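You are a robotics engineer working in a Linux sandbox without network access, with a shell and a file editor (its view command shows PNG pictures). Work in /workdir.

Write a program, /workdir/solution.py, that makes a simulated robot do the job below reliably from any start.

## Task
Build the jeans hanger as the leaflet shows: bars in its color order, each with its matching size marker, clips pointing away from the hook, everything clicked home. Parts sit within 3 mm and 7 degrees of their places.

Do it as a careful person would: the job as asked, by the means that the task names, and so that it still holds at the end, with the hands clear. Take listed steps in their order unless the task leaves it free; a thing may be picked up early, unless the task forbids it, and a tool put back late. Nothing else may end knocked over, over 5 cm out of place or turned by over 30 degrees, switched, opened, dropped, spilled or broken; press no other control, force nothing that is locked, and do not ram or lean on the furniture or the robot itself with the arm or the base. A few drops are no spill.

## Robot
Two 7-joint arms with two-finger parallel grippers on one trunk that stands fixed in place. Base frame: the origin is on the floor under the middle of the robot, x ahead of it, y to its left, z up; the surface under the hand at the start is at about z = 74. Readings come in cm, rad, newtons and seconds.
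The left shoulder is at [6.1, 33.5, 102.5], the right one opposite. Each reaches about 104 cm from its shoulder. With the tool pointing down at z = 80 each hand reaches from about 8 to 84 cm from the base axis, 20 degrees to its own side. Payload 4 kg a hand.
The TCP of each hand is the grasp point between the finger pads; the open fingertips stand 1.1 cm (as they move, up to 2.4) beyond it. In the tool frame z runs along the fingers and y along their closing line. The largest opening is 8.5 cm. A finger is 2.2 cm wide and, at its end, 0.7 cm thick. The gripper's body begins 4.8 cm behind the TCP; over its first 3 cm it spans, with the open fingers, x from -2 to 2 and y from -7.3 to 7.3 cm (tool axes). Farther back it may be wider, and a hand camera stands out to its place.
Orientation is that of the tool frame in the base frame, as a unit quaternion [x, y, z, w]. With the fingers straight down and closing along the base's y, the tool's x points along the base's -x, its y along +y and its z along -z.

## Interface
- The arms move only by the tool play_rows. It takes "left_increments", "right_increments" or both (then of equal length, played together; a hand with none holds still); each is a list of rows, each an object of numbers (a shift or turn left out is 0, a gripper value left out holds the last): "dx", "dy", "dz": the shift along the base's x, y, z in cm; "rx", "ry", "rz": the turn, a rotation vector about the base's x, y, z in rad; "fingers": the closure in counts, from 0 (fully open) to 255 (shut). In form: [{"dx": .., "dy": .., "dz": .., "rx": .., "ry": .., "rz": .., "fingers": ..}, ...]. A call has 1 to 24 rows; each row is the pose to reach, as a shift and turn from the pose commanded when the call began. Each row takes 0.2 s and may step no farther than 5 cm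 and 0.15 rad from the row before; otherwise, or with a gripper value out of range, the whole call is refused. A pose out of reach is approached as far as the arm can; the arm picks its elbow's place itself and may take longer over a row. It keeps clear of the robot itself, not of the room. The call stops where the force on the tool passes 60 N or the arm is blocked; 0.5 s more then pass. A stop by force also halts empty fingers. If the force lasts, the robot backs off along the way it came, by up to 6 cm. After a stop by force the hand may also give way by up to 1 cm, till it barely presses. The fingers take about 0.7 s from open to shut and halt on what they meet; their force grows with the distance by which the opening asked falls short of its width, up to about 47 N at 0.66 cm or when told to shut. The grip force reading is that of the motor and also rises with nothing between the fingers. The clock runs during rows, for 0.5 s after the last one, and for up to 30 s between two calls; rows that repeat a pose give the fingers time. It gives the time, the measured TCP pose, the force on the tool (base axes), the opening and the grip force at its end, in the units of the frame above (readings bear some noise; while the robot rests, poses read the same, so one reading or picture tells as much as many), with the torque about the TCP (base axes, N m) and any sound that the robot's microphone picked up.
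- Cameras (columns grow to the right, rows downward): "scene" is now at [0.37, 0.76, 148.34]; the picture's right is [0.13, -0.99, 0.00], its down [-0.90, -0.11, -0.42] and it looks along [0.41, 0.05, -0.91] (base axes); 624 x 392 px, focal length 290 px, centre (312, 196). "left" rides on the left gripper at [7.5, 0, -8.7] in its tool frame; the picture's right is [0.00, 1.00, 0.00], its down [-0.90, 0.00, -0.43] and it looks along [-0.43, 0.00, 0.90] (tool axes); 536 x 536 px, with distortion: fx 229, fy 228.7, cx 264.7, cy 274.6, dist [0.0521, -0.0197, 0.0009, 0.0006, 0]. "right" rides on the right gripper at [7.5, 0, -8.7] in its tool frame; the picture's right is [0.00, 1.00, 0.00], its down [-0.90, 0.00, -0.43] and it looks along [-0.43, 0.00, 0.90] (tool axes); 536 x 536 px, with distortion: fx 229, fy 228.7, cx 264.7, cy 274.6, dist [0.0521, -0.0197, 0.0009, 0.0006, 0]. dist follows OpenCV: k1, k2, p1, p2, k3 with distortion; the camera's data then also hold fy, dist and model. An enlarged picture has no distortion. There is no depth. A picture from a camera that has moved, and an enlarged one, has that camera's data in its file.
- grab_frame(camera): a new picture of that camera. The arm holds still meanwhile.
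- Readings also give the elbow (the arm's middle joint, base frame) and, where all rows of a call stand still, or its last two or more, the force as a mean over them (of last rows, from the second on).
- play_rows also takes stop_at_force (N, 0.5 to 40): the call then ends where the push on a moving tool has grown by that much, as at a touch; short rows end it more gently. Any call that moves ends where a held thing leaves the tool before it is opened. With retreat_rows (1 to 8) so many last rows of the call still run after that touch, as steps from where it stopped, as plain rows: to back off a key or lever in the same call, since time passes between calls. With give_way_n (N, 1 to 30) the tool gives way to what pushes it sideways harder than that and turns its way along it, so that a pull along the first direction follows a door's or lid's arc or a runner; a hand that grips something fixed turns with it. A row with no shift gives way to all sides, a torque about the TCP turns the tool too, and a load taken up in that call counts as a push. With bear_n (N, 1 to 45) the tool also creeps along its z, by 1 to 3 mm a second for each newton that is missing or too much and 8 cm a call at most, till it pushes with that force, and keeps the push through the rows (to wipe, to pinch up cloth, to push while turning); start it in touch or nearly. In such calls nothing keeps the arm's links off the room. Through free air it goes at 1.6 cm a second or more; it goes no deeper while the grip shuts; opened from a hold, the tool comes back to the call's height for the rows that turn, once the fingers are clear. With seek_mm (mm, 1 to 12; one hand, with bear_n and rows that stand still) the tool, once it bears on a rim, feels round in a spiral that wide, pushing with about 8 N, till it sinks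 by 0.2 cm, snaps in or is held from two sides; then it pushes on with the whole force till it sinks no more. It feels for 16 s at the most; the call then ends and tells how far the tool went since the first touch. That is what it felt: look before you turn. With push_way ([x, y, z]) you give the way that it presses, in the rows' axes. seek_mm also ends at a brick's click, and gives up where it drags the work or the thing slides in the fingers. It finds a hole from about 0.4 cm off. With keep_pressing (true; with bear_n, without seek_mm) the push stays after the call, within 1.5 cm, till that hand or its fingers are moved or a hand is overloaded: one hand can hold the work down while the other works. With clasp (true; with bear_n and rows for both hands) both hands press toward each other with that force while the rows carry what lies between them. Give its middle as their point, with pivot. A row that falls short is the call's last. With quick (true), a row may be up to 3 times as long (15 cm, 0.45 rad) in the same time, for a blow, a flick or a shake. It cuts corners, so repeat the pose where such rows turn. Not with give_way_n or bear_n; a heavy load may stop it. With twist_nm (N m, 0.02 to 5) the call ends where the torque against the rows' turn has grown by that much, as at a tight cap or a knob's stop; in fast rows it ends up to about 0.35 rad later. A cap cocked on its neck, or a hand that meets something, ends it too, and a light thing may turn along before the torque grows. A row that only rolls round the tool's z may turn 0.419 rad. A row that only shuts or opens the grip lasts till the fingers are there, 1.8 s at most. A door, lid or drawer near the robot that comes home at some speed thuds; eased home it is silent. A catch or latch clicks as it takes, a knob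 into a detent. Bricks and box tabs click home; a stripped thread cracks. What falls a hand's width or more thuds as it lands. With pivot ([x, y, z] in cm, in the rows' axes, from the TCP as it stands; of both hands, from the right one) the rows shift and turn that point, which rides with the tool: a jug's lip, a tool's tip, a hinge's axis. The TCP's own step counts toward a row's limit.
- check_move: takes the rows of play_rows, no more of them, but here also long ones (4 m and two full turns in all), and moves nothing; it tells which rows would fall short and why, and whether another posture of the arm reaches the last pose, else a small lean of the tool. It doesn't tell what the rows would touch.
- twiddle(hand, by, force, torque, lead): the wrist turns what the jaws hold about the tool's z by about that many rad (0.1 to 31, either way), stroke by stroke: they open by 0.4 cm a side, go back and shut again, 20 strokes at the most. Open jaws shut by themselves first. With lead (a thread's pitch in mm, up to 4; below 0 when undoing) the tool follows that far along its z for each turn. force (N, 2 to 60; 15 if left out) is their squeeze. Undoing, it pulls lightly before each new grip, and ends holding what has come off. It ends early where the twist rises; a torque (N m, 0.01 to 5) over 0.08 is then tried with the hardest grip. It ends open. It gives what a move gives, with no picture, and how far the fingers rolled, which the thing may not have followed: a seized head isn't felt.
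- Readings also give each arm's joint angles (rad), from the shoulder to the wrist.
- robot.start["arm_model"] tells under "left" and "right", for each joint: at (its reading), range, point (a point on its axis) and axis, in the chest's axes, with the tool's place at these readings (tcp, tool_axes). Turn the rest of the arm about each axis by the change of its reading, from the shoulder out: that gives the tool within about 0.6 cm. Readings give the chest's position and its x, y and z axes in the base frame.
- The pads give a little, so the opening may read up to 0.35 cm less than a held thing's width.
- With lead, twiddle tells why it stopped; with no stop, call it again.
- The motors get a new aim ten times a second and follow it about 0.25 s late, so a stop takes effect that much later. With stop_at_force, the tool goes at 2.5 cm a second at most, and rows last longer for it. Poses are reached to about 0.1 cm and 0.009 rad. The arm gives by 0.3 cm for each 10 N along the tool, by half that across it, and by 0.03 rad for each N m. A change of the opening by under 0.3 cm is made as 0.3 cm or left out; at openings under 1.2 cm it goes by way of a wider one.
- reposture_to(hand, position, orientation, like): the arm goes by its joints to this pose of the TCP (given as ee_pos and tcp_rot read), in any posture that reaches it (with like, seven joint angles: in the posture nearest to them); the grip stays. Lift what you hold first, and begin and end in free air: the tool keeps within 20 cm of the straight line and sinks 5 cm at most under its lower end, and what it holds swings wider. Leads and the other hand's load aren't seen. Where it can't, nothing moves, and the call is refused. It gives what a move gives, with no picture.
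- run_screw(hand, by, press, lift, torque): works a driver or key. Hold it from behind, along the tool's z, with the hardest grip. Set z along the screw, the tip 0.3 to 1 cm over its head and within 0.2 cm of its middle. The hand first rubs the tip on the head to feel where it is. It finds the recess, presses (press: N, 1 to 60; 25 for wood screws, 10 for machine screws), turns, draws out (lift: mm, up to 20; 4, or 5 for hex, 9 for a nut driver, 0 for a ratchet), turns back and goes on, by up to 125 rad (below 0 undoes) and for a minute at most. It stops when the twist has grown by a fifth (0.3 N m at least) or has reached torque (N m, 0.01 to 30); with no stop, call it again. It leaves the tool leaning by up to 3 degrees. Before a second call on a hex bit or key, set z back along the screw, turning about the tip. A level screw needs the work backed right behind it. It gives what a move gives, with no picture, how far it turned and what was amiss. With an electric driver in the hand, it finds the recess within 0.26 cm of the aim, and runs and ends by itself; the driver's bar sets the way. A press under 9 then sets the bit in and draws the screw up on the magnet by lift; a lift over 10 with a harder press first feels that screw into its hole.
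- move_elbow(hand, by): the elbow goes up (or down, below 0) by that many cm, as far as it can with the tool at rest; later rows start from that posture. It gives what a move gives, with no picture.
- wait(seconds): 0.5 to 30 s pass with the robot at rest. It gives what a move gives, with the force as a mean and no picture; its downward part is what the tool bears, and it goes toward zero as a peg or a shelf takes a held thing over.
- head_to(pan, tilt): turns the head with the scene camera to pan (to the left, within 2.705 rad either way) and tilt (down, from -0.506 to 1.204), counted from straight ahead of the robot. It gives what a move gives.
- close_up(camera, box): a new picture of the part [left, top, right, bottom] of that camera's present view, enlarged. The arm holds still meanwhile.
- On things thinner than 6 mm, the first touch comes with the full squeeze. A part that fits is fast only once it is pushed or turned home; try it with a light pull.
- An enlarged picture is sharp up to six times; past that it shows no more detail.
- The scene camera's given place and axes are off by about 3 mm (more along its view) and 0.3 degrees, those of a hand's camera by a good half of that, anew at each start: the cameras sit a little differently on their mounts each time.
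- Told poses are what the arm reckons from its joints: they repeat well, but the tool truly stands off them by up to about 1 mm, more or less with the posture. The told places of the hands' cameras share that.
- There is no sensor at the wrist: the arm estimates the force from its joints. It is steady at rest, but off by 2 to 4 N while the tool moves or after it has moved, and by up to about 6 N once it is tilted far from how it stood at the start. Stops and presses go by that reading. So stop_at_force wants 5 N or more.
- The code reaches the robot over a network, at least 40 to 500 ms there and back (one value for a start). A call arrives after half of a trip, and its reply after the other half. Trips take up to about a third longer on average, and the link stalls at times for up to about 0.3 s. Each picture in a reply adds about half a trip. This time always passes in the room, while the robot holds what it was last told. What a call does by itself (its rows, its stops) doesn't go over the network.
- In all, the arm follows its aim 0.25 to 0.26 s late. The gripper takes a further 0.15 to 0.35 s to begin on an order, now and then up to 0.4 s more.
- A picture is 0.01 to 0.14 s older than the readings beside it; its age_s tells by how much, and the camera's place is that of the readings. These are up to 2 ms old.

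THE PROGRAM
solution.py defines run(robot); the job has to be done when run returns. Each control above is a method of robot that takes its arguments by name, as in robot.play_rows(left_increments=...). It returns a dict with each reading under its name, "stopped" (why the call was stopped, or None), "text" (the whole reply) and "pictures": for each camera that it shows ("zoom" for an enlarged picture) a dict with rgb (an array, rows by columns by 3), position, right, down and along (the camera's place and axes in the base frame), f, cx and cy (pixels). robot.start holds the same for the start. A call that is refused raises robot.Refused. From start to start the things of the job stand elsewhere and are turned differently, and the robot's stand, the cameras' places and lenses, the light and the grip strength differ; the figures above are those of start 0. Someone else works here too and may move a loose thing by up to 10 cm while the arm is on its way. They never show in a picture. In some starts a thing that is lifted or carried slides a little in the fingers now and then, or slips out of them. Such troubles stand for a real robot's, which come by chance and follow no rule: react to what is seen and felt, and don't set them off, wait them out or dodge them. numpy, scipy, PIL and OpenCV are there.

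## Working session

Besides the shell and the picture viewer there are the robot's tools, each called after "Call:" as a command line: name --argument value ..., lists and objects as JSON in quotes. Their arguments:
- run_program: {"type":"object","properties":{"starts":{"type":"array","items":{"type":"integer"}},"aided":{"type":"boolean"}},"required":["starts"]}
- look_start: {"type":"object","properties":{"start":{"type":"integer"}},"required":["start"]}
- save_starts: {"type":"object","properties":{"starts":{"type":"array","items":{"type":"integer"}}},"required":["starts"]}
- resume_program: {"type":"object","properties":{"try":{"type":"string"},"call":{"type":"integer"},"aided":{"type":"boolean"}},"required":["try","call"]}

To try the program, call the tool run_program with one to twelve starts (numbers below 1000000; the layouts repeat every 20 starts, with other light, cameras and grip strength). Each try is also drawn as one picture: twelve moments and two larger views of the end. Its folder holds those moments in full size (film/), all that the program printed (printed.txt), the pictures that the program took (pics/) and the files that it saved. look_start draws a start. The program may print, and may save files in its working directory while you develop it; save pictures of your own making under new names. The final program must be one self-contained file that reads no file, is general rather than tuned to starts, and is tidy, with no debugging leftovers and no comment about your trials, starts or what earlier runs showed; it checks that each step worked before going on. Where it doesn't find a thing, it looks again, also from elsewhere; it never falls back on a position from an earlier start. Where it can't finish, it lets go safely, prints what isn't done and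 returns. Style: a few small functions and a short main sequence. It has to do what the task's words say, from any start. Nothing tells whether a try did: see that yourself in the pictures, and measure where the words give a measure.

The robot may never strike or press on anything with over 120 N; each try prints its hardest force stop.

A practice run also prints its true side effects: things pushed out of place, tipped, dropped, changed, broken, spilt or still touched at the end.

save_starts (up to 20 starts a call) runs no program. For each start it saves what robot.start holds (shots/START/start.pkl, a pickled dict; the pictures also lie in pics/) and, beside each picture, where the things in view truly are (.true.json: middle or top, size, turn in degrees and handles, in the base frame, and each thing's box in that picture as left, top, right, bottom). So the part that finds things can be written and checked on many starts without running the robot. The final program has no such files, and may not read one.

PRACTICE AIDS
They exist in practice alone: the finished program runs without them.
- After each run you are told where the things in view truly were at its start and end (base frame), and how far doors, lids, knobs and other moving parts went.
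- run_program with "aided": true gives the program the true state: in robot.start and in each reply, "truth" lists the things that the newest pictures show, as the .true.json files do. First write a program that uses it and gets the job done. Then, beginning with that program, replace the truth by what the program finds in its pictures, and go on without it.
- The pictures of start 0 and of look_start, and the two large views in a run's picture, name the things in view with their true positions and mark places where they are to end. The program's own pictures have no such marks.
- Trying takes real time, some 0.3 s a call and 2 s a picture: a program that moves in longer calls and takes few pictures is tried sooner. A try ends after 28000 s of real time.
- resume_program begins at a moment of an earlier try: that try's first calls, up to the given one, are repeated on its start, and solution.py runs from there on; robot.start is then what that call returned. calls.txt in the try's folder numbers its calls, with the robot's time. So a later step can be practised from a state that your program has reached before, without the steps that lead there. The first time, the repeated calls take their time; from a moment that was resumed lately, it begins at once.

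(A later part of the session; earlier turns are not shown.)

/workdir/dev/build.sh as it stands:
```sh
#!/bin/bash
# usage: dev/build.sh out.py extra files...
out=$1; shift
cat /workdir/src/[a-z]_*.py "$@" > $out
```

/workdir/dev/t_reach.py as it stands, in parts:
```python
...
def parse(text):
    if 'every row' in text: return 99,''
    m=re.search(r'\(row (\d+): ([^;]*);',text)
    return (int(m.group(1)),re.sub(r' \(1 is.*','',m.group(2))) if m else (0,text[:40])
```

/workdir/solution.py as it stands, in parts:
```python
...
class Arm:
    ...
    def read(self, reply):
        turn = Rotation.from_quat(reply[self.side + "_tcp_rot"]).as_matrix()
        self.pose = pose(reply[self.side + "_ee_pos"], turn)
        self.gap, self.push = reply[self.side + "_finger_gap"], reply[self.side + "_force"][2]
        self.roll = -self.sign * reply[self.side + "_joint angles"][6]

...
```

```bash
cd /workdir && cat src/g_plan.py src/h_move.py
```

```text
# ---------------------------------------------------------------- choosing grasps

LEANS = np.radians([0, -12, -24, 20, 48, 58])
BUILT_ROOM = planes_of(np.array([box(-13, 23, -16.5, 16.5, -9, 9), box(-27, -13, -7, 7, -9, 9)]))

Job = collections.namedtuple("Job", "kind colour seat")
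Grasp = collections.namedtuple("Grasp", "cost arm tool width opening")
Plan = collections.namedtuple("Plan", "cost part grasp goal seats")


@functools.lru_cache
def hand_shape(*gaps):
    blocks = np.concatenate([WRIST_BLOCKS, *map(hand_blocks, gaps)])
    return planes_of(blocks), blocks.reshape(-1, 3)


class Room:
    """What a hand has to keep clear of while it handles a part: things that stand, and the other, low parts."""

    def __init__(self, bench, part=None):
        self.bench = bench
        self.low = np.vstack([np.zeros((0, 3))] + [apply(other.place, other.kind.cloud) for other in bench.others(part)])
        self.taken = cKDTree(np.vstack([self.low, bench.standing])[:, :2])

    def clearance(self, tool, *gaps, low=True):
        """How far the hand at these openings stays from the things around, counted up to 1 cm; 0 on the ground."""
        (planes, corners), least = hand_shape(*gaps), 1
        tips = apply(tool, corners)
        tips = tips[tips[:, 2] < self.bench.level + 0.25]
        if len(tips) and np.any((tips[:, 2] < TABLE + 0.3) | (self.bench.inside_board(tips) > -0.8)):
            return 0
        for points, margin in ((self.bench.standing, 0.5), (self.low, 0))[:1 + low]:
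            local = apply(inverse(tool), points)
            local = local[np.all((local > corners.min(0) - 1.5) & (local < corners.max(0) + 1.5), 1)]
            least = min(least, depth_outside(planes, local).min() - margin) if len(local) else least
        return least

    def space_at(self, spots):
        """How far the spots lie from other things, from the finished hanger and from the board's edge."""
        from_hanger = depth_outside(BUILT_ROOM, apply(inverse(self.bench.frame.place), spots)).min(1) + 1
        return np.min([self.taken.query(spots[:, :2])[0], from_hanger, self.bench.inside_board(spots)], 0)

    def free_spots(self, kind, near):
        """Spots on the board that may have room for such a part: the near and roomy ones first."""
        spots = level_grid(WORK_MIDDLE, WORK_REACH, self.bench.level, 0.6).reshape(-1, 3)
        space = self.space_at(spots)
        order = np.argsort(np.linalg.norm(spots - near, axis=1) - 12 * np.minimum(space, kind.length / 2 + 3))
        return spots[order[space[order] > 2.2]]


def bite(kind, hold, width):
    """How far both pads reach over the faces of a part with this pose in the hand."""
    x, y, z = apply(hold, kind.cloud).T
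    under_pads = ((side * y > width / 2 - 0.2) & (np.abs(x) < 1.2) for side in (1, -1))
    return fingertip(width) - max(z[under].min(initial=9) for under in under_pads)


def grasp_along(room, arm, kind, place, grip, closing, approach):
    """The deepest and roomiest grasp with this closing line and approach, or None."""
    spot, axes, found = apply(place, grip.spot), np.column_stack([np.cross(closing, approach), closing, approach]), []
    for depth in (0.55, 0.35, 0.15, -0.1, -0.4):
        tool = pose(spot + (depth - fingertip(grip.width)) * approach, axes)
        if not arm.in_range(tool) or arm.tries(tool) > 1 or bite(kind, inverse(tool) @ place, grip.width) < 0.35:
            break
        for play in (1.2, 0.6):
            clear = room.clearance(tool, grip.width, grip.width + play)
            cost = 3 * max(0.8 - clear, 0) + (1.2 - play) + 3 * (0.55 - depth) + arm.effort(tool)
            found += [Grasp(cost, arm, tool, grip.width, grip.width + play)] if clear > 0.1 else []
            if clear > 0.8:
                return min(found, key=lambda grasp: grasp.cost)
    return min(found, key=lambda grasp: grasp.cost, default=None)


def seating_plans(room, part, place, seat):
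    """Ways to take a part that is about upright straight to its seat."""
    kind, grip = part.kind, part.kind.grips[0]
    for arm, flip, side in itertools.product(room.bench.arms, kind.flips, (1, -1)[:3 - len(kind.flips)]):
        taken = place @ flip
        closing = side * taken[:3, :3] @ grip.across
        grasp = place[2, 2] > 0.86 and grasp_along(room, arm, kind, taken, grip, closing, -taken[:3, 2])
        for seat_flip in kind.flips if grasp else ():
            tool = room.bench.frame.place @ seat @ seat_flip @ inverse(taken) @ grasp.tool
            if arm.in_range(tool) and room.clearance(tool, grip.width, low=False) > 0.5:
                yield Plan(grasp.cost + 0.2 * abs(arm.twist(tool)) + 2 * max(arm.strain(tool), 0), part, grasp, tool, True)


def turning_grasps(room, kind, place):
    """Grasps of a part, each with the tool's and the part's pose when it is put down at the origin, by their cost."""
    options = []
    for arm, grip, side, lean in itertools.product(room.bench.arms, kind.grips, (1, -1), LEANS):
        closing = side * place[:3, :3] @ grip.across
        approach = apply(pose(turn=lean * closing), unit(closing * closing[2] - Z))
        grasp = abs(closing[2]) < 0.5 and grasp_along(room, arm, kind, place, grip, closing, approach)
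        for last_lean in LEANS if grasp else ():
            tool = pose(turn=DOWN) @ pose(turn=last_lean * Y)
            held = tool @ inverse(grasp.tool) @ place
            (lying, tipping), heights = kind.settled(held), apply(held, kind.corners)[:, 2]
            fall = max(0, heights.min() + 0.3 - apply(tool, hand_shape(grip.width)[1])[:, 2].min())
            if tipping < 0.44 and fall < 0.5 and kind.can_rest(lying):
                risk = 4 * tipping + 4 * fall + abs(lean) + 0.3 * abs(last_lean) + 0.5 * np.ptp(heights)
                shift = -apply(held, kind.middle) * (1, 1, 0) + (0.05 + fall - heights.min()) * Z
                options.append((grasp.cost + risk - 10 * lying[2, 2], grasp, nudged(tool, shift), kind.lying(lying, (0, 0), 0)))
    return sorted(options, key=lambda option: option[0])


def leads_on(room, part, place, seat, strain):
    """Whether the part could be seated from this pose, or at least be turned more upright, within this strain."""
    if place[2, 2] > 0.86:
        return any(plan.cost < 4.4 * strain and plan.grasp.arm.strain(plan.grasp.tool) < strain and plan.grasp.arm.strain(plan.goal) < 1
                   for plan in seating_plans(room, part, place, seat))
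    return any(lying[2, 2] > place[2, 2] + 0.5 and grasp.arm.strain(grasp.tool) < strain
               for _, grasp, _, lying in turning_grasps(room, part.kind, place))


def put_down_with(room, part, grasp, tool, lying, way, is_good):
    """The tool's pose for putting a part down anew with this grasp and the wrist rolled this way, or None."""
    arm, spots = grasp.arm, room.free_spots(part.kind, part.middle)
    for spot, twist in itertools.product(spots[::1 + len(spots) // 250], np.arange(0.1, 2.7, 0.4)):
        move = pose(spot, (arm.heading(pose(spot)) + way * twist + np.pi) * Z)
        goal, place = move @ tool, move @ lying
        anew = np.linalg.norm(spot - part.middle) + 7 * np.linalg.norm(turn_between(part.place, place)) > 6
        if (anew and arm.strain(goal) < 0.5 and room.space_at(apply(place, part.kind.cloud)).min() > 0.9
                and room.clearance(goal, grasp.width, grasp.width + 1.2) > 0.7 and is_good(place)):
            return goal
    return None


def staging_plans(room, part, seat):
    """Ways to put a part down on a free spot of the board, more upright or easier to take than it is now."""
    for strain, (cost, grasp, tool, lying) in itertools.product((0.5, 1), turning_grasps(room, part.kind, part.place)):
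        for way in np.copysign(1, grasp.arm.twist(grasp.tool)) * np.array([1, -1]):
            goal = put_down_with(room, part, grasp, tool, lying, way, lambda place: leads_on(room, part, place, seat, strain))
            if goal is not None:
                yield Plan(cost, part, grasp, goal, False)


def ease(room, part):
    return min((option[0] for option in turning_grasps(room, part.kind, part.place)), default=np.inf)


def plans_for(bench, parts, seat, direct):
    """Ways to bring one of these parts to the seat (if `direct`) or else a step nearer to it, the best first."""
    rooms = [(Room(bench, part), part) for part in parts]
    straight = [plan for room, part in rooms if direct for plan in seating_plans(room, part, part.place, seat)]
    yield from sorted(straight, key=lambda plan: plan.cost)
    for room, part in sorted(rooms, key=lambda pair: ease(*pair)):
        yield from itertools.islice(staging_plans(room, part, seat), 16)


def matching(bench, job):
    return [part for part in bench.in_sight() if (part.kind, part.colour) == (job.kind, job.colour)]


def in_the_way(bench, job):
    """The loose parts that lie where this job's part, or the fingers that seat it, have to go."""
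    margin = 0.5 + 1.9 * np.abs(job.kind.grips[0].across)
    low, high = job.kind.cloud.min(0) - margin, job.kind.cloud.max(0) + margin
    clouds = {part: apply(inverse(bench.frame.place @ job.seat) @ part.place, part.kind.cloud) for part in bench.in_sight()}
    return [part for part, points in clouds.items() if np.any(np.all((points > low) & (points < high), 1))]


def choices(bench, jobs):
    """What could be moved next, as (parts, seat, whether they may go straight there), the most useful first.

    Clips go on from the hook outward, which leaves room for the fingers; other parts may overtake each other."""
    for job in jobs[:1 if jobs[0].kind is CLIP else None]:
        wanted, blockers = matching(bench, job), in_the_way(bench, job)
        yield blockers or wanted, job.seat, len(blockers) < 2 and all(part in wanted for part in blockers)
    wanted = matching(bench, jobs[0])
    yield [other for other in bench.in_sight() if other not in wanted and any(
        np.linalg.norm(other.middle - part.middle) < 7 for part in wanted)], jobs[0].seat, False


# ---------------------------------------------------------------- getting about, and looking round

def raised(tool, height):
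    return nudged(tool, max(0, height - tool[2, 3]) * Z)


def routes(bench, start, goal):
    """Ways between two poses, the low and direct ones first: each goes up, across and down."""
    for height in bench.level + np.array([7, 14, 21]):
        first, last = raised(start, height), raised(goal, height)
        middle = np.array([WORK_MIDDLE[0] - 4, (first[1, 3] + last[1, 3]) / 2, height])
        for via in ([], [pose(first[:3, 3], last[:3, :3])], [pose(last[:3, 3], first[:3, :3])],
                    [pose(middle, first[:3, :3]), pose(middle, last[:3, :3])]):
            yield [first, *via, last, goal]


def gate(bench, arm):
    """Where an arm changes between moving in rows, low over the work, and swinging high above it."""
    return tool_pose((46, 25 * arm.sign, bench.level + 21), np.pi)


def check_way(arm, arrived):
    check_held(arm)
    if not arrived:
        raise Trouble(f"the {arm.side} arm was stopped on its way")


def check_held(arm):
    if arm.part and arm.gap < min(grip.width for grip in arm.part.kind.grips) - 0.5:
        name, arm.part = arm.part.name, None
        raise Trouble(f"the {name} slipped out of the fingers")


def descend(bench, arm):
    if arm.aloft:
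        check_way(arm, arm.swing(gate(bench, arm)))
        arm.aloft = False


def steer(bench, arm, goal, gap=None):
    """Moves a hand and what it holds over the parts and round whatever stands."""
    room, standing, gaps = Room(bench), cKDTree(bench.standing), {round(arm.gap, 1), round(gap or arm.gap, 1)}

    def margins(tool):
        load = standing.query(apply(tool @ arm.hold, arm.part.kind.cloud))[0].min() - 1 if arm.part else 1
        return np.minimum([room.clearance(tool, *gaps, low=False), load, (arm.span(tool) - 25) / 4,
                           (72 - arm.span(tool)) / 4, 4 * arm.slant(tool)], 1)

    def shortfall(route):
        return np.maximum(needed - np.min([margins(tool) for tool in arm.path(route, 2, 0.1)], 0), 0).sum()

    descend(bench, arm)
    needed = np.minimum(margins(arm.aim), margins(goal)) - 0.1
    route = next((route for route in routes(bench, arm.aim, goal) if not shortfall(route)), None)
    check_way(arm, arm.move(*(route or min(routes(bench, arm.aim, goal), key=shortfall)), gap=gap, step=3.5))


def rise(bench, arm):
    if not arm.aloft:
        try:
            steer(bench, arm, gate(bench, arm))
        except Trouble:
            arm.move(raised(arm.aim, bench.level + 21))
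    arm.aloft = True


def soar(bench, arm, goal):
    """Rises clear of the work and swings to a pose high above the table."""
    rise(bench, arm)
    check_way(arm, arm.swing(goal))


def park(bench, but=None):
    """Takes the arms out of the way and out of the scene camera's view."""
    for arm in bench.arms[::-1]:
        if arm is not but and not arm.parked:
            soar(bench, arm, tool_pose((28, arm.sign * 72, bench.level + 21), arm.sign * 0.75 * np.pi))
            arm.parked = True


def travel(bench, arm, goal, gap=None):
    park(bench, but=arm)
    steer(bench, arm, goal, gap)


def lookouts(bench):
    """Gives the scene camera's way of taking pictures, and then a hand camera's from one place after another."""
    park(bench)
    yield bench.scene.close_up
    for arm, (x, y, lean) in itertools.product(bench.arms[::-1], ((48, 8, 0.7), (36, 8, 0), (36, 42, 0), (50, 35, 0.7))):
        park(bench, but=arm)
        soar(bench, arm, tool_pose((x, arm.sign * y, TABLE + 26), np.pi, -lean * Y))
        arm.grip(WIDE_OPEN)
        yield arm.look


def first_found(bench, name, finder):
    """What the finder makes of the first lookout from which it sees anything."""
    for look in lookouts(bench):
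        found = finder(look)
        if found is not None:
            return found
    raise Trouble(f"the {name} can't be made out")


def find_parts(bench):
    """Finds the frame and all loose parts afresh."""
    bench.set_frame(first_found(bench, "frame", functools.partial(find_frame, bench)))
    for part in bench.loose():
        part.place = None
    for look in lookouts(bench):
        whole = look(WORK_AREA)
        for part in bench.loose():
            if part.place is None:
                search(bench, part, whole, look)
        if bench.in_sight() == bench.loose():
            return


def look_round(bench, arm):
    """Looks over this arm's side of the table, calibrates its camera and measures the frame with it.

    Gives the points of whatever stands there, and the frame's pose or None."""
    (x, y, _), yaw, views = bench.frame.middle, arm.sign * np.pi / 2, []
    outlook = tool_pose((x + 5, y + 24 * arm.sign - 10, TABLE + 32), yaw, -0.4 * Y)
    park(bench, but=arm)
    for shift in ((0, 0, 0), (0, -5 * arm.sign, 0), (-4.5, 0, -2)):
        soar(bench, arm, nudged(outlook, shift))
        views.append(arm.look())
    for shift in (-9, -5, -13):
        travel(bench, arm, tool_pose((x, y + shift * arm.sign, bench.level + 13), yaw), 6)
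        if arm.calibrate():
            break
    travel(bench, arm, tool_pose((x, y - 2, bench.level + 15), yaw), WIDE_OPEN)
    frame = find_frame(bench, arm.look)
    return standing_points(views, TABLE + 4.5), frame


def survey(bench):
    """Learns the table: the frame, the board, whatever stands around, and where the cameras truly sit."""
    park(bench)
    bench.robot.head_to(pan=0, tilt=0.89)
    bench.scene = Camera(bench.robot, "scene", bench.robot.grab_frame(camera="scene")["pictures"]["scene"])
    bench.set_frame(first_found(bench, "frame", functools.partial(find_frame, bench)))
    find_surfaces(bench)
    points, frames = zip(*(look_round(bench, arm) for arm in bench.arms))
    frames = [place for place in frames if place is not None]
    if not frames:
        raise Trouble("the hands' cameras don't see the frame")
    bench.standing, bench.level = columns_under(np.vstack(points), TABLE), np.mean([place[2, 3] for place in frames])
    bench.set_frame(frames[-1])
    park(bench)
    seen = find_frame(bench, bench.scene.close_up)
    if seen is not None and np.linalg.norm((seen - bench.frame.place)[:3, 3]) < 2:
        bench.scene.correct(bench.scene.whole, seen, bench.frame.place)
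        find_surfaces(bench)


def colour_order(bench):
    """Reads the bars' order off the leaflet that stands behind the frame."""
    offset = bench.standing - bench.frame.middle
    sheet = bench.standing[(offset[:, 0] > 0) & (np.abs(offset[:, 1]) < 26) & (offset[:, 2] < 14)]
    if not len(sheet):
        raise Trouble("no leaflet stands behind the frame")
    spot = np.array([np.percentile(sheet[:, 0], 15), np.median(sheet[:, 1]), TABLE + 9])
    return first_found(bench, "leaflet", lambda look: read_leaflet(look(spot + box(0, 0, -24, 24, -10, 10)), spot))
```

```bash
cd /workdir && cat src/i_build.py dev/debug.py
```

```text
# ---------------------------------------------------------------- taking parts and putting them down

def best_plan(bench, parts, seat, direct):
    """The best of the plans for these parts that the robot can reach, or None."""
    for plan in plans_for(bench, parts, seat, direct):
        park(bench, but=plan.grasp.arm)
        descend(bench, plan.grasp.arm)
        if plan.grasp.arm.reaches(*(nudged(tool, up * Z) for tool in (plan.grasp.tool, plan.goal) for up in (6, 0, 6))):
            return plan
    return None


def look_at(bench, arm, part):
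    """Measures a loose part and its neighbours from the hand."""
    spot, half = part.middle, part.kind.length / 2 + 5
    view = arm.look(spot + box(-half, half, -half, half, 0, 0))
    place, trust = examine(bench, part, view, spot)
    note('look', part, place, trust, view)
    if trust < 1.1:
        raise Trouble(f"the {part.name} isn't where it was")
    part.place = place
    for other in bench.in_sight():
        if other is not part and np.linalg.norm(other.middle - spot) < half + 2:
            found = fit([view], other.kind, other.place, slack=(0.5, 0.5, 0.1, 0.03, 0.03, 0.1), widest=0.5)
            other.place = found.place if found.share > 0.75 else other.place


def approach(bench, plan, seat, direct):
    """Hovers over the planned grasp, looks at the part and plans anew from what it sees."""
    last = plan.grasp
    try:
        for _ in range(2):
            last = plan.grasp
            travel(bench, last.arm, nudged(last.tool, 6 * Z), last.opening)
            look_at(bench, last.arm, plan.part)
            plan = best_plan(bench, [plan.part], seat, direct)
            if plan is None or np.linalg.norm(turn_between(last.tool, plan.grasp.tool)) < 0.5:
                return plan
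        return plan
    finally:
        last = plan.grasp if plan else last
        last.arm.tried.append(last.tool)


def take(bench, part, grasp):
    """Grips the part and lifts it."""
    arm, closing = grasp.arm, grasp.tool[:3, 1]
    up = unit(Z - closing * closing[2])
    travel(bench, arm, nudged(grasp.tool, 5 * up), grasp.opening)
    arm.move(nudged(grasp.tool, 3 * up))
    if not arm.lower(3, 8, 0.45, up) and arm.pose[2, 3] > grasp.tool[2, 3] + 0.3:
        raise Trouble(f"the fingers met something beside the {part.name}")
    arm.grip(0)
    if not -0.4 < arm.gap - grasp.width < 0.2:
        arm.grip(grasp.opening)
        raise Trouble(f"the fingers missed the {part.name}")
    arm.part, arm.hold = part, inverse(arm.pose) @ part.place
    arm.hold[1, 3] = (inverse(grasp.tool) @ part.place)[1, 3]
    part.place = None
    arm.move(nudged(arm.aim, 5 * Z), step=2)
    check_held(arm)


def let_go(bench, arm, height):
    """Lowers the held part till it rests or the TCP is at this height, opens the fingers and rises."""
    part, kind = arm.part, arm.part.kind
    if not arm.lower(arm.aim[2, 3] - height, 6):
        arm.move(nudged(arm.aim, 0.1 * Z))
    resting = kind.settled(arm.pose @ arm.hold)[0]
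    part.place, arm.part = kind.lying(resting, apply(resting, kind.middle), bench.level), None
    arm.grip(min(arm.gap + 1.2, WIDE_OPEN))
    arm.move(nudged(arm.aim, 5 * Z), step=1.5)


def put_down(bench, arm, goal):
    travel(bench, arm, nudged(goal, 5 * Z))
    arm.move(nudged(goal, 2.4 * Z))
    check_held(arm)
    let_go(bench, arm, goal[2, 3])


# ---------------------------------------------------------------- turning a bar that has rolled over

def roll_of(arm):
    """By how many quarter turns about the tool's x the held bar is rolled, as its collars show it."""
    view, held, axes = arm.look(apply(arm.pose, box(3, 8, -3, 3, 2, 3))), arm.pose @ arm.hold, arm.pose[:3, :3]
    fits = {}
    for quarters in (0, 1, -1, 2):
        guesses = [nudged(held, 0.3 * slide * axes[:, 0], quarters * np.pi / 2 * axes[:, 0], apply(held, 0.6 * Z))
                   for slide in sorted(range(-4, 5), key=abs)]
        fits[quarters] = best_fit([view], COLLARED, guesses, 0.97, slack=(0.5, 0.05, 0.1, 0.01, 0.02, 0.01), axes=axes, widest=0.35)
    note('roll', arm, view, fits)
    best = max(fits, key=lambda quarters: fits[quarters].merit - 6 * abs(quarters))
    return best if fits[best].share > 0.85 else 0


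def hand_over(bench, giver, way):
    """Passes the held bar to the other hand, which takes it a quarter turn (`way`, 1 or -1) round its length."""
    taker, grip = bench.arms[giver is bench.arms[0]], pose(-apply(giver.hold, 0.6 * Z))
    middle = tool_pose((46, 0, bench.level + 12), np.pi / 2 * (1 + way * giver.sign) + 0.45 * way)
    travel(bench, giver, middle @ pose(turn=-way * np.pi / 4 * X) @ grip)
    grasp = giver.pose @ inverse(grip) @ pose(turn=way * np.pi / 2 * X) @ pose(turn=np.pi * Z) @ grip
    steer(bench, taker, grasp @ pose(-7 * Z), 3.5)
    if taker.move(grasp, step=1, stop_at_force=10):
        taker.grip(0)
    held = abs(taker.gap - giver.gap) < 0.15
    note('handed', giver.gap, taker.gap, giver.push, taker.push)
    if held:
        taker.part, taker.hold, giver.part = giver.part, giver.hold, None
    free = giver if held else taker
    free.grip(3.5)
    free.move(free.aim @ pose(-7 * Z), step=2)
    if not held:
        raise Trouble(f"the {taker.side} hand missed the bar")
    return taker


def right_way_up(bench, arm):
    """Passes the held bar from hand to hand till it is upright in the fingers, and gives the arm that holds it."""
    for _ in range(4):
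        quarters = roll_of(arm)
        if not quarters:
            break
        arm = hand_over(bench, arm, int(np.sign(quarters)))
    return arm


# ---------------------------------------------------------------- seating parts

def sight_held(arm, views):
    """Measures how the part sits in the fingers, where it may have slid or turned."""
    axes, held = arm.pose[:3, :3], arm.pose @ arm.hold
    guesses = [nudged(held, 0.5 * axes @ way, turn * axes[:, 1], apply(arm.pose, 2 * Z))
               for turn in (0, 0.15, -0.15) for way in (0 * X, X, -X, Z, -Z)]
    found = best_fit(views, arm.part.kind, guesses, 0.93, slack=(0.5, 0.05, 0.5, 0.01, 0.2, 0.01), axes=axes, widest=0.5)
    note('held', arm, found, views)
    if found.share < 0.65:
        raise Trouble(f"the {arm.part.name} doesn't sit in the fingers as it should")
    arm.hold = inverse(arm.pose) @ found.place


def sight_seat(bench, arm, seat):
    """Measures the held part and its seat in the same pictures, and gives the tool's pose that seats the part."""
    kind = arm.part.kind
    views = [arm.look(), arm.look(apply(arm.pose, box(6, 13, -4, 4, 2, 5) if kind is BAR else box(-3, 5, -4.2, 4.2, 2, 5)))]
    sight_held(arm, views if kind is BAR else views[1:])
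    cover = [apply(arm.pose @ arm.hold, kind.blocks)]
    frame = best_fit(views, FRAME, around(bench.frame.place, 0.5), 0.8, slack=(1, 1, 0.1, 0.003, 0.003, 0.05),
                     others=cover + bench.blocks(bench.frame), widest=0.5)
    note('sight', arm, frame, views)
    if frame.share < (0.65 if kind in (HOOK, BAR) else 0.5):
        raise Trouble("the frame isn't where it was")
    bench.set_frame(frame.place)
    base = frame.place
    for bar in bench.parts:
        if kind is not BAR and bar.kind is BAR and bar.seat is not None and bar.seat[0, 3] == seat[0, 3]:
            found = fit(views[1:], BAR, base @ bar.seat, slack=(0.1, 0.1, 0.03, 0.001, 0.001, 0.002),
                        others=cover + bench.blocks(bar), widest=0.2)
            note('bar', found, base @ bar.seat)
            if found.share < 0.55:
                raise Trouble(f"the {bar.name} isn't where it was")
            base = found.place @ inverse(bar.seat)
    return max(arm.poses_for(base @ seat), key=lambda tool: tool[:3, 0] @ arm.pose[:3, 0])


def line_up(bench, arm, goal, seat):
    """Brings the held part just over its seat by sight, and gives the tool's pose that seats it."""
    over = (arm.part.kind.drop + 0.7) * Z
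    for _ in range(3):
        clear = arm.move(nudged(goal, over), step=1, stop_at_force=10)
        check_held(arm)
        if not clear:
            raise Trouble(f"something is in the way of the {arm.part.name}")
        last, goal = goal, sight_seat(bench, arm, seat)
        if np.abs(goal - last).max() < 0.6:
            break
    arm.move(nudged(goal, over))
    return goal


def insert(arm, goal):
    """Lowers the held part into its seat, feeling for it if it stands on the rim. Tells whether it went in."""
    drop = arm.part.kind.drop

    def is_in():
        note('height', arm, goal)
        return arm.clicked or arm.pose[2, 3] - goal[2, 3] < drop - 0.55

    arm.settle(nudged(goal, (drop + 0.25) * Z))
    arm.clicked = False
    arm.lower(drop + 0.4, 6, 0.2)
    for feel in ({}, {"seek_mm": 2.5}):
        if not is_in():
            arm.bear(10, **feel)
    if is_in() and not arm.clicked:
        arm.move(pose(arm.pose[:3, 3], goal[:3, :3]))
        arm.bear(28)
    return is_in()


def press_home(arm, kind, place):
    """Presses on a part with the shut fingertips, harder and harder till it clicks."""
    top = apply(place, (0, kind.grips[0].spot[1], kind.corners[:, 2].max()))
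    arm.move(pose(top + (fingertip(0) + 1.2) * Z, arm.aim[:3, :3]))
    arm.grip(0)
    arm.lower(2.2, 6, 0.2)
    for _ in range(20):
        if arm.clicked or arm.push > 50:
            break
        arm.move(nudged(arm.aim, -0.2 * Z))
        note('pushing', arm)
    arm.move(nudged(arm.pose, 3 * Z), step=1)


def seat_part(bench, arm, goal, seat):
    """Carries the held part over its seat and clicks it home."""
    part = arm.part
    travel(bench, arm, nudged(goal, (part.kind.drop + 2.2) * Z))
    for _ in range(4):
        goal = line_up(bench, arm, goal, seat)
        if insert(arm, goal):
            break
    else:
        raise Trouble(f"the {part.name} doesn't find its seat")
    check_held(arm)
    part.place, arm.part = arm.pose @ arm.hold, None
    arm.grip(arm.gap + 0.55)
    arm.move(nudged(arm.aim, 4 * Z), step=1)
    if not arm.clicked:
        press_home(arm, part.kind, part.place)
    note('seated', part, arm)
    if not arm.clicked:
        raise Trouble(f"the {part.name} doesn't click")
    part.seat, part.place = seat, bench.frame.place @ seat


# ---------------------------------------------------------------- the job

def put_back(bench, arm, tool):
    """Puts what the hand holds down at this pose, or else where it is."""
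    if arm.part and arm.in_range(tool):
        with contextlib.suppress(Trouble):
            put_down(bench, arm, tool)
    if arm.part:
        let_go(bench, arm, tool[2, 3])


def carry_out(bench, plan, seat):
    """Takes the plan's part to its goal. If that fails, the part is put back."""
    arm, goal = plan.grasp.arm, plan.goal
    note('take', plan)
    take(bench, plan.part, plan.grasp)
    try:
        if plan.seats and plan.part.kind is BAR:
            arm = right_way_up(bench, arm)
            goal = min(arm.poses_for(bench.frame.place @ seat), key=arm.effort)
        if plan.seats:
            seat_part(bench, arm, goal, seat)
        else:
            put_down(bench, arm, goal)
    finally:
        for arm in bench.arms:
            put_back(bench, arm, plan.grasp.tool)


def advance(bench, jobs):
    """Moves one part for these jobs: to its seat if it can, or else to a better place."""
    for arm in filter(Arm.askew, bench.arms):
        rise(bench, arm)
    for parts, seat, direct in choices(bench, jobs):
        plan = best_plan(bench, parts, seat, direct)
        if plan:
            plan = approach(bench, plan, seat, direct)
            return plan and carry_out(bench, plan, seat)
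    raise Trouble(f"no {jobs[0].colour} {jobs[0].kind.name} can be taken")


def fit_one(bench, jobs):
    """Moves parts till one of these jobs is done. After any trouble it looks at the whole table again."""
    lost, troubles = False, 0
    for arm in bench.arms:
        arm.tried.clear()
    for _ in range(12):
        try:
            if lost:
                find_parts(bench)
            lost = False
            advance(bench, jobs)
        except (Trouble, bench.robot.Refused) as trouble:
            print(f"Looking again: {trouble}.")
            lost, troubles = True, troubles + 1
        if len(open_jobs(bench, jobs)) < len(jobs):
            return
        if troubles > 5:
            break
    raise Trouble(f"a {jobs[0].kind.name} couldn't be fitted")


def open_jobs(bench, jobs):
    return [job for job in jobs if all(part.seat is not job.seat for part in bench.parts)]


def steps_of(order):
    """The leaflet's steps, each a list of the parts to fit with their seats in the frame's axes."""
    return [[Job(HOOK, "black", pose((-15.25, 0, 0.4)))],
            [Job(BAR, colour, pose((x, 0, 0.8))) for x, colour in zip(POCKETS, order)],
            [Job(CLIP, "black", pose((x, -CLIP_SEAT, 0.4))) for x in POCKETS],
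            [Job(CLIP, "black", pose((x, CLIP_SEAT, 0.4))) for x in POCKETS],
            [Job(MARKER, colour, pose((x, 0, 0.4))) for x, colour in zip(POCKETS, order)]]


def run(robot):
    bench = Bench(robot)
    try:
        survey(bench)
        steps = steps_of(colour_order(bench))
        bench.parts = [Part(job.kind, job.colour) for step in steps[1:] + steps[:1] for job in step]
        find_parts(bench)
        note('surveyed', bench)
        for step in steps:
            for _ in step:
                fit_one(bench, open_jobs(bench, step))
        print("The hanger is built.")
    except (Trouble, robot.Refused) as trouble:
        print(f"Not finished: {trouble}. Not fitted: {', '.join(part.name for part in bench.loose()) or 'any part'}.")
    with contextlib.suppress(Trouble, robot.Refused):
        park(bench)


# ================================================================ practice only
import pickle, time, traceback
np.set_printoptions(precision=2, suppress=True, linewidth=200)
DBG = dict(truth={}, n=0, calls=0, clock=0)


def eul(T):
    return np.r_[T[:3, 3], np.degrees(Rotation.from_matrix(T[:3, :3]).as_euler('xyz'))]


LOGFILE, _print = open('log.txt', 'w'), print


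def say(*a):
    _print('[%d %.0fs]' % (DBG['calls'], DBG['clock']), *a, flush=True, file=LOGFILE)


def print(*a):
    say(*a)
    _print('[%d]' % DBG['calls'], *a, flush=True)


def true_of(part, place):
    c = [t for t in DBG.get('last', []) if part.kind.name in t['name'] and (part.colour in ('black', 'white') or part.colour in t['name'])
         and ('hanger' in t['name'] or 'size' in t['name'])]
    if not c:
        return ''
    mid = apply(place, (part.kind.cloud.min(0) + part.kind.cloud.max(0)) / 2)
    t = min(c, key=lambda t: np.linalg.norm(t['centre'] - mid))
    m = 360 / len(part.kind.flips)
    return 'err %s yaw %.0f tilt %.0f/%s' % (mid - t['centre'], (np.degrees(np.arctan2(place[1, 0], place[0, 0])) - t['yaw'] + m / 2) % m - m / 2,
                                             np.degrees(np.arccos(np.clip(place[2, 2], -1, 1))), t['tilt'])


def draw(tag, view, items):
    im = (255 * (view.rgb[:, :, ::-1] / 255.) ** 0.7).astype(np.uint8).copy()
    for shape, place in items:
        pts, _, _, rim = seen_edges(view, shape, place, ())
        for p, q in zip(view.pixels(pts), rim):
            cv2.circle(im, tuple(np.int32(np.round(p * 8))), 5, (0, 255, 0) if q else (0, 0, 255), -1, cv2.LINE_AA, 3)
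    cv2.imwrite('d%04d_%s.jpg' % (DBG['calls'], tag), im, [1, 80])


def dump(tag, **data):
    def pack(v):
        if isinstance(v, View):
            return dict(rgb=cv2.imencode('.png', v.rgb)[1], told=v.told, mount=v.mount.copy(), f=v.f, centre=v.centre, screens=v.screens)
        return [pack(x) for x in v] if isinstance(v, (list, tuple)) else v
    b = DBG['bench']
    state = dict(frame=b.frame.place, level=b.level, board=b.board, parts=[(p.kind.name, p.colour, p.place, p.seat) for p in b.parts], truth=DBG.get('last'))
    pickle.dump({**state, **{k: pack(v) for k, v in data.items()}}, open('p%04d_%s.pkl' % (DBG['calls'], tag), 'wb'))


JOINTS = open('joints.txt', 'w')


def print_joints(arm, reply, options):
    _print(DBG['calls'], round(reply['clock']), arm.side[0], 'S' if 'swing' in options else 'R', *np.round(arm.pose[:3, 3]), *np.round(reply[arm.side + '_joint angles'], 2),
           round(arm.slant(arm.pose), 2), round(arm.twist(arm.pose), 2), file=JOINTS, flush=True)


def note(tag, *a):
    if tag == 'played':
        arm, reply, options = a
        print_joints(arm, reply, options)
        if reply['stopped'] or 'out of reach' in reply['text'] or 'snap' in reply['text'] or 'heard' in reply['text'] or 'seek_mm' in options:
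            lines = [l[:90] for l in reply['text'].split('\n') if not l.startswith(('left_', 'right_', 'chest', 'head', 'clock', 'stops so', 'left joints', 'right joints'))]
            say('   ', arm.side, options, 'z %.2f f %.0f gap %.2f' % (arm.pose[2, 3], arm.push, arm.gap), ' / '.join(lines)[:260])
    elif tag == 'settled':
        if a[0] > 3:
            say('    settled', *a)
    elif tag == 'frame':
        say('frame %.2f' % a[0], eul(a[1]), true_of(DBG['bench'].frame, a[1]))
    elif tag == 'look':
        part, place, trust, view = a
        say('look', part.name, '%.2f' % trust, eul(place), true_of(part, place))
        draw('look', view, [(part.kind, place)])
        dump('look', view=view, name=part.name, guess=part.place, place=place)
    elif tag == 'take':
        plan = a[0]
        lean = lambda T: round(np.degrees(np.arcsin(T[2, 0])))
        say('TAKE', plan.part.name, plan.grasp.arm.side, 'seat' if plan.seats else 'stage',
            'cost %.1f w %.1f o %.1f' % (plan.grasp.cost, plan.grasp.width, plan.grasp.opening), lean(plan.grasp.tool), lean(plan.goal),
            plan.grasp.tool[:3, 3], plan.goal[:3, 3])
    elif tag == 'held':
        arm, found, views = a
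        say('  held', arm.part.kind.name, '%.2f' % found.share, eul(inverse(arm.pose @ arm.hold) @ found.place), true_of(arm.part, found.place), 'gap %.2f' % arm.gap)
        draw('held', views[0], [(arm.part.kind, found.place)])
        dump('held', views=views, name=arm.part.name, hold=arm.hold, tool=arm.pose, in_hand=found.place, gap=arm.gap)
    elif tag == 'sight':
        arm, frame, views = a
        say('  sight %.2f' % frame.share, eul(inverse(DBG['bench'].frame.place) @ frame.place))
        if frame.share < 0.8:
            draw('sight', views[0], [(FRAME, frame.place)])
            dump('sight', views=views, name=arm.part.name, hold=arm.hold, tool=arm.pose, found=frame.place, gap=arm.gap)
    elif tag == 'roll':
        arm, view, fits = a
        say('  roll', {k: (round(f.merit), round(float(f.share), 2)) for k, f in fits.items()}, true_of(arm.part, arm.pose @ arm.hold))
        dump('roll', view=view, hold=arm.hold, tool=arm.pose, name=arm.part.name)
    elif tag == 'bar':
        found, guess = a
        say('  bar %.2f' % found.share, eul(inverse(guess) @ found.place))
    elif tag == 'height':
        arm, goal = a
        line = ('  height', arm.part.kind.name, '%.2f' % (arm.pose - goal)[2, 3], 'off', str((inverse(goal) @ arm.pose)[:2, 3]), 'turn', str(np.degrees(turn_between(goal, arm.pose))), 'f %.0f' % arm.push)
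        if DBG.get('line') != line:
            say(*line)
        DBG['line'] = line
    elif tag == 'pushing':
        say('  pushing z %.2f f %.0f' % (a[0].pose[2, 3], a[0].push), a[0].clicked)
    elif tag == 'seated':
        say('SEATED', a[0].name, a[1].clicked)
    elif tag == 'surveyed':
        b = a[0]
        say('surveyed level %.2f' % b.level, 'missing', [p.name for p in b.parts if p.place is None])
        dump('survey', standing=b.standing)
    elif len(a) and isinstance(a[0], str) and a[0] == 'search':
        if a[3] < 1.25:
            say('search', tag, '%.2f' % a[1], a[2], '%.2f' % a[3])
    else:
        say(tag, *a)


class Spy:
    def __init__(self, robot):
        self._robot, self.start, self.Refused = robot, robot.start, robot.Refused

    def __getattr__(self, name):
        def call(**kw):
            DBG['calls'] += 1
            reply = getattr(self._robot, name)(**kw)
            DBG['clock'] = reply.get('clock', DBG['clock'])
            if reply.get('truth') and reply.get('pictures'):
                DBG['last'] = reply['truth']
            if name == 'check_move' and 'every row' not in reply['text']:
                say('  check_move:', reply['text'][:170])
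            return reply
        return call


_run, _Bench, _play = run, Bench, Arm.play


class Bench(_Bench):
    def __init__(self, robot):
        super().__init__(robot)
        DBG['bench'] = self


def _spy_play(self, *a, **k):
    DBG['arm'] = self
    return _play(self, *a, **k)


Arm.play = _spy_play


def run(robot):
    t = time.time()
    try:
        _run(Spy(robot))
    except Exception:
        print(traceback.format_exc())
    print('real %.0f s cpu %.0f' % (time.time() - t, time.process_time()))
```

```bash
cd /workdir && dev/build.sh solution.py dev/debug.py && python3 -c "import ast;ast.parse(open('solution.py').read())"
```

```text
(no output)
```

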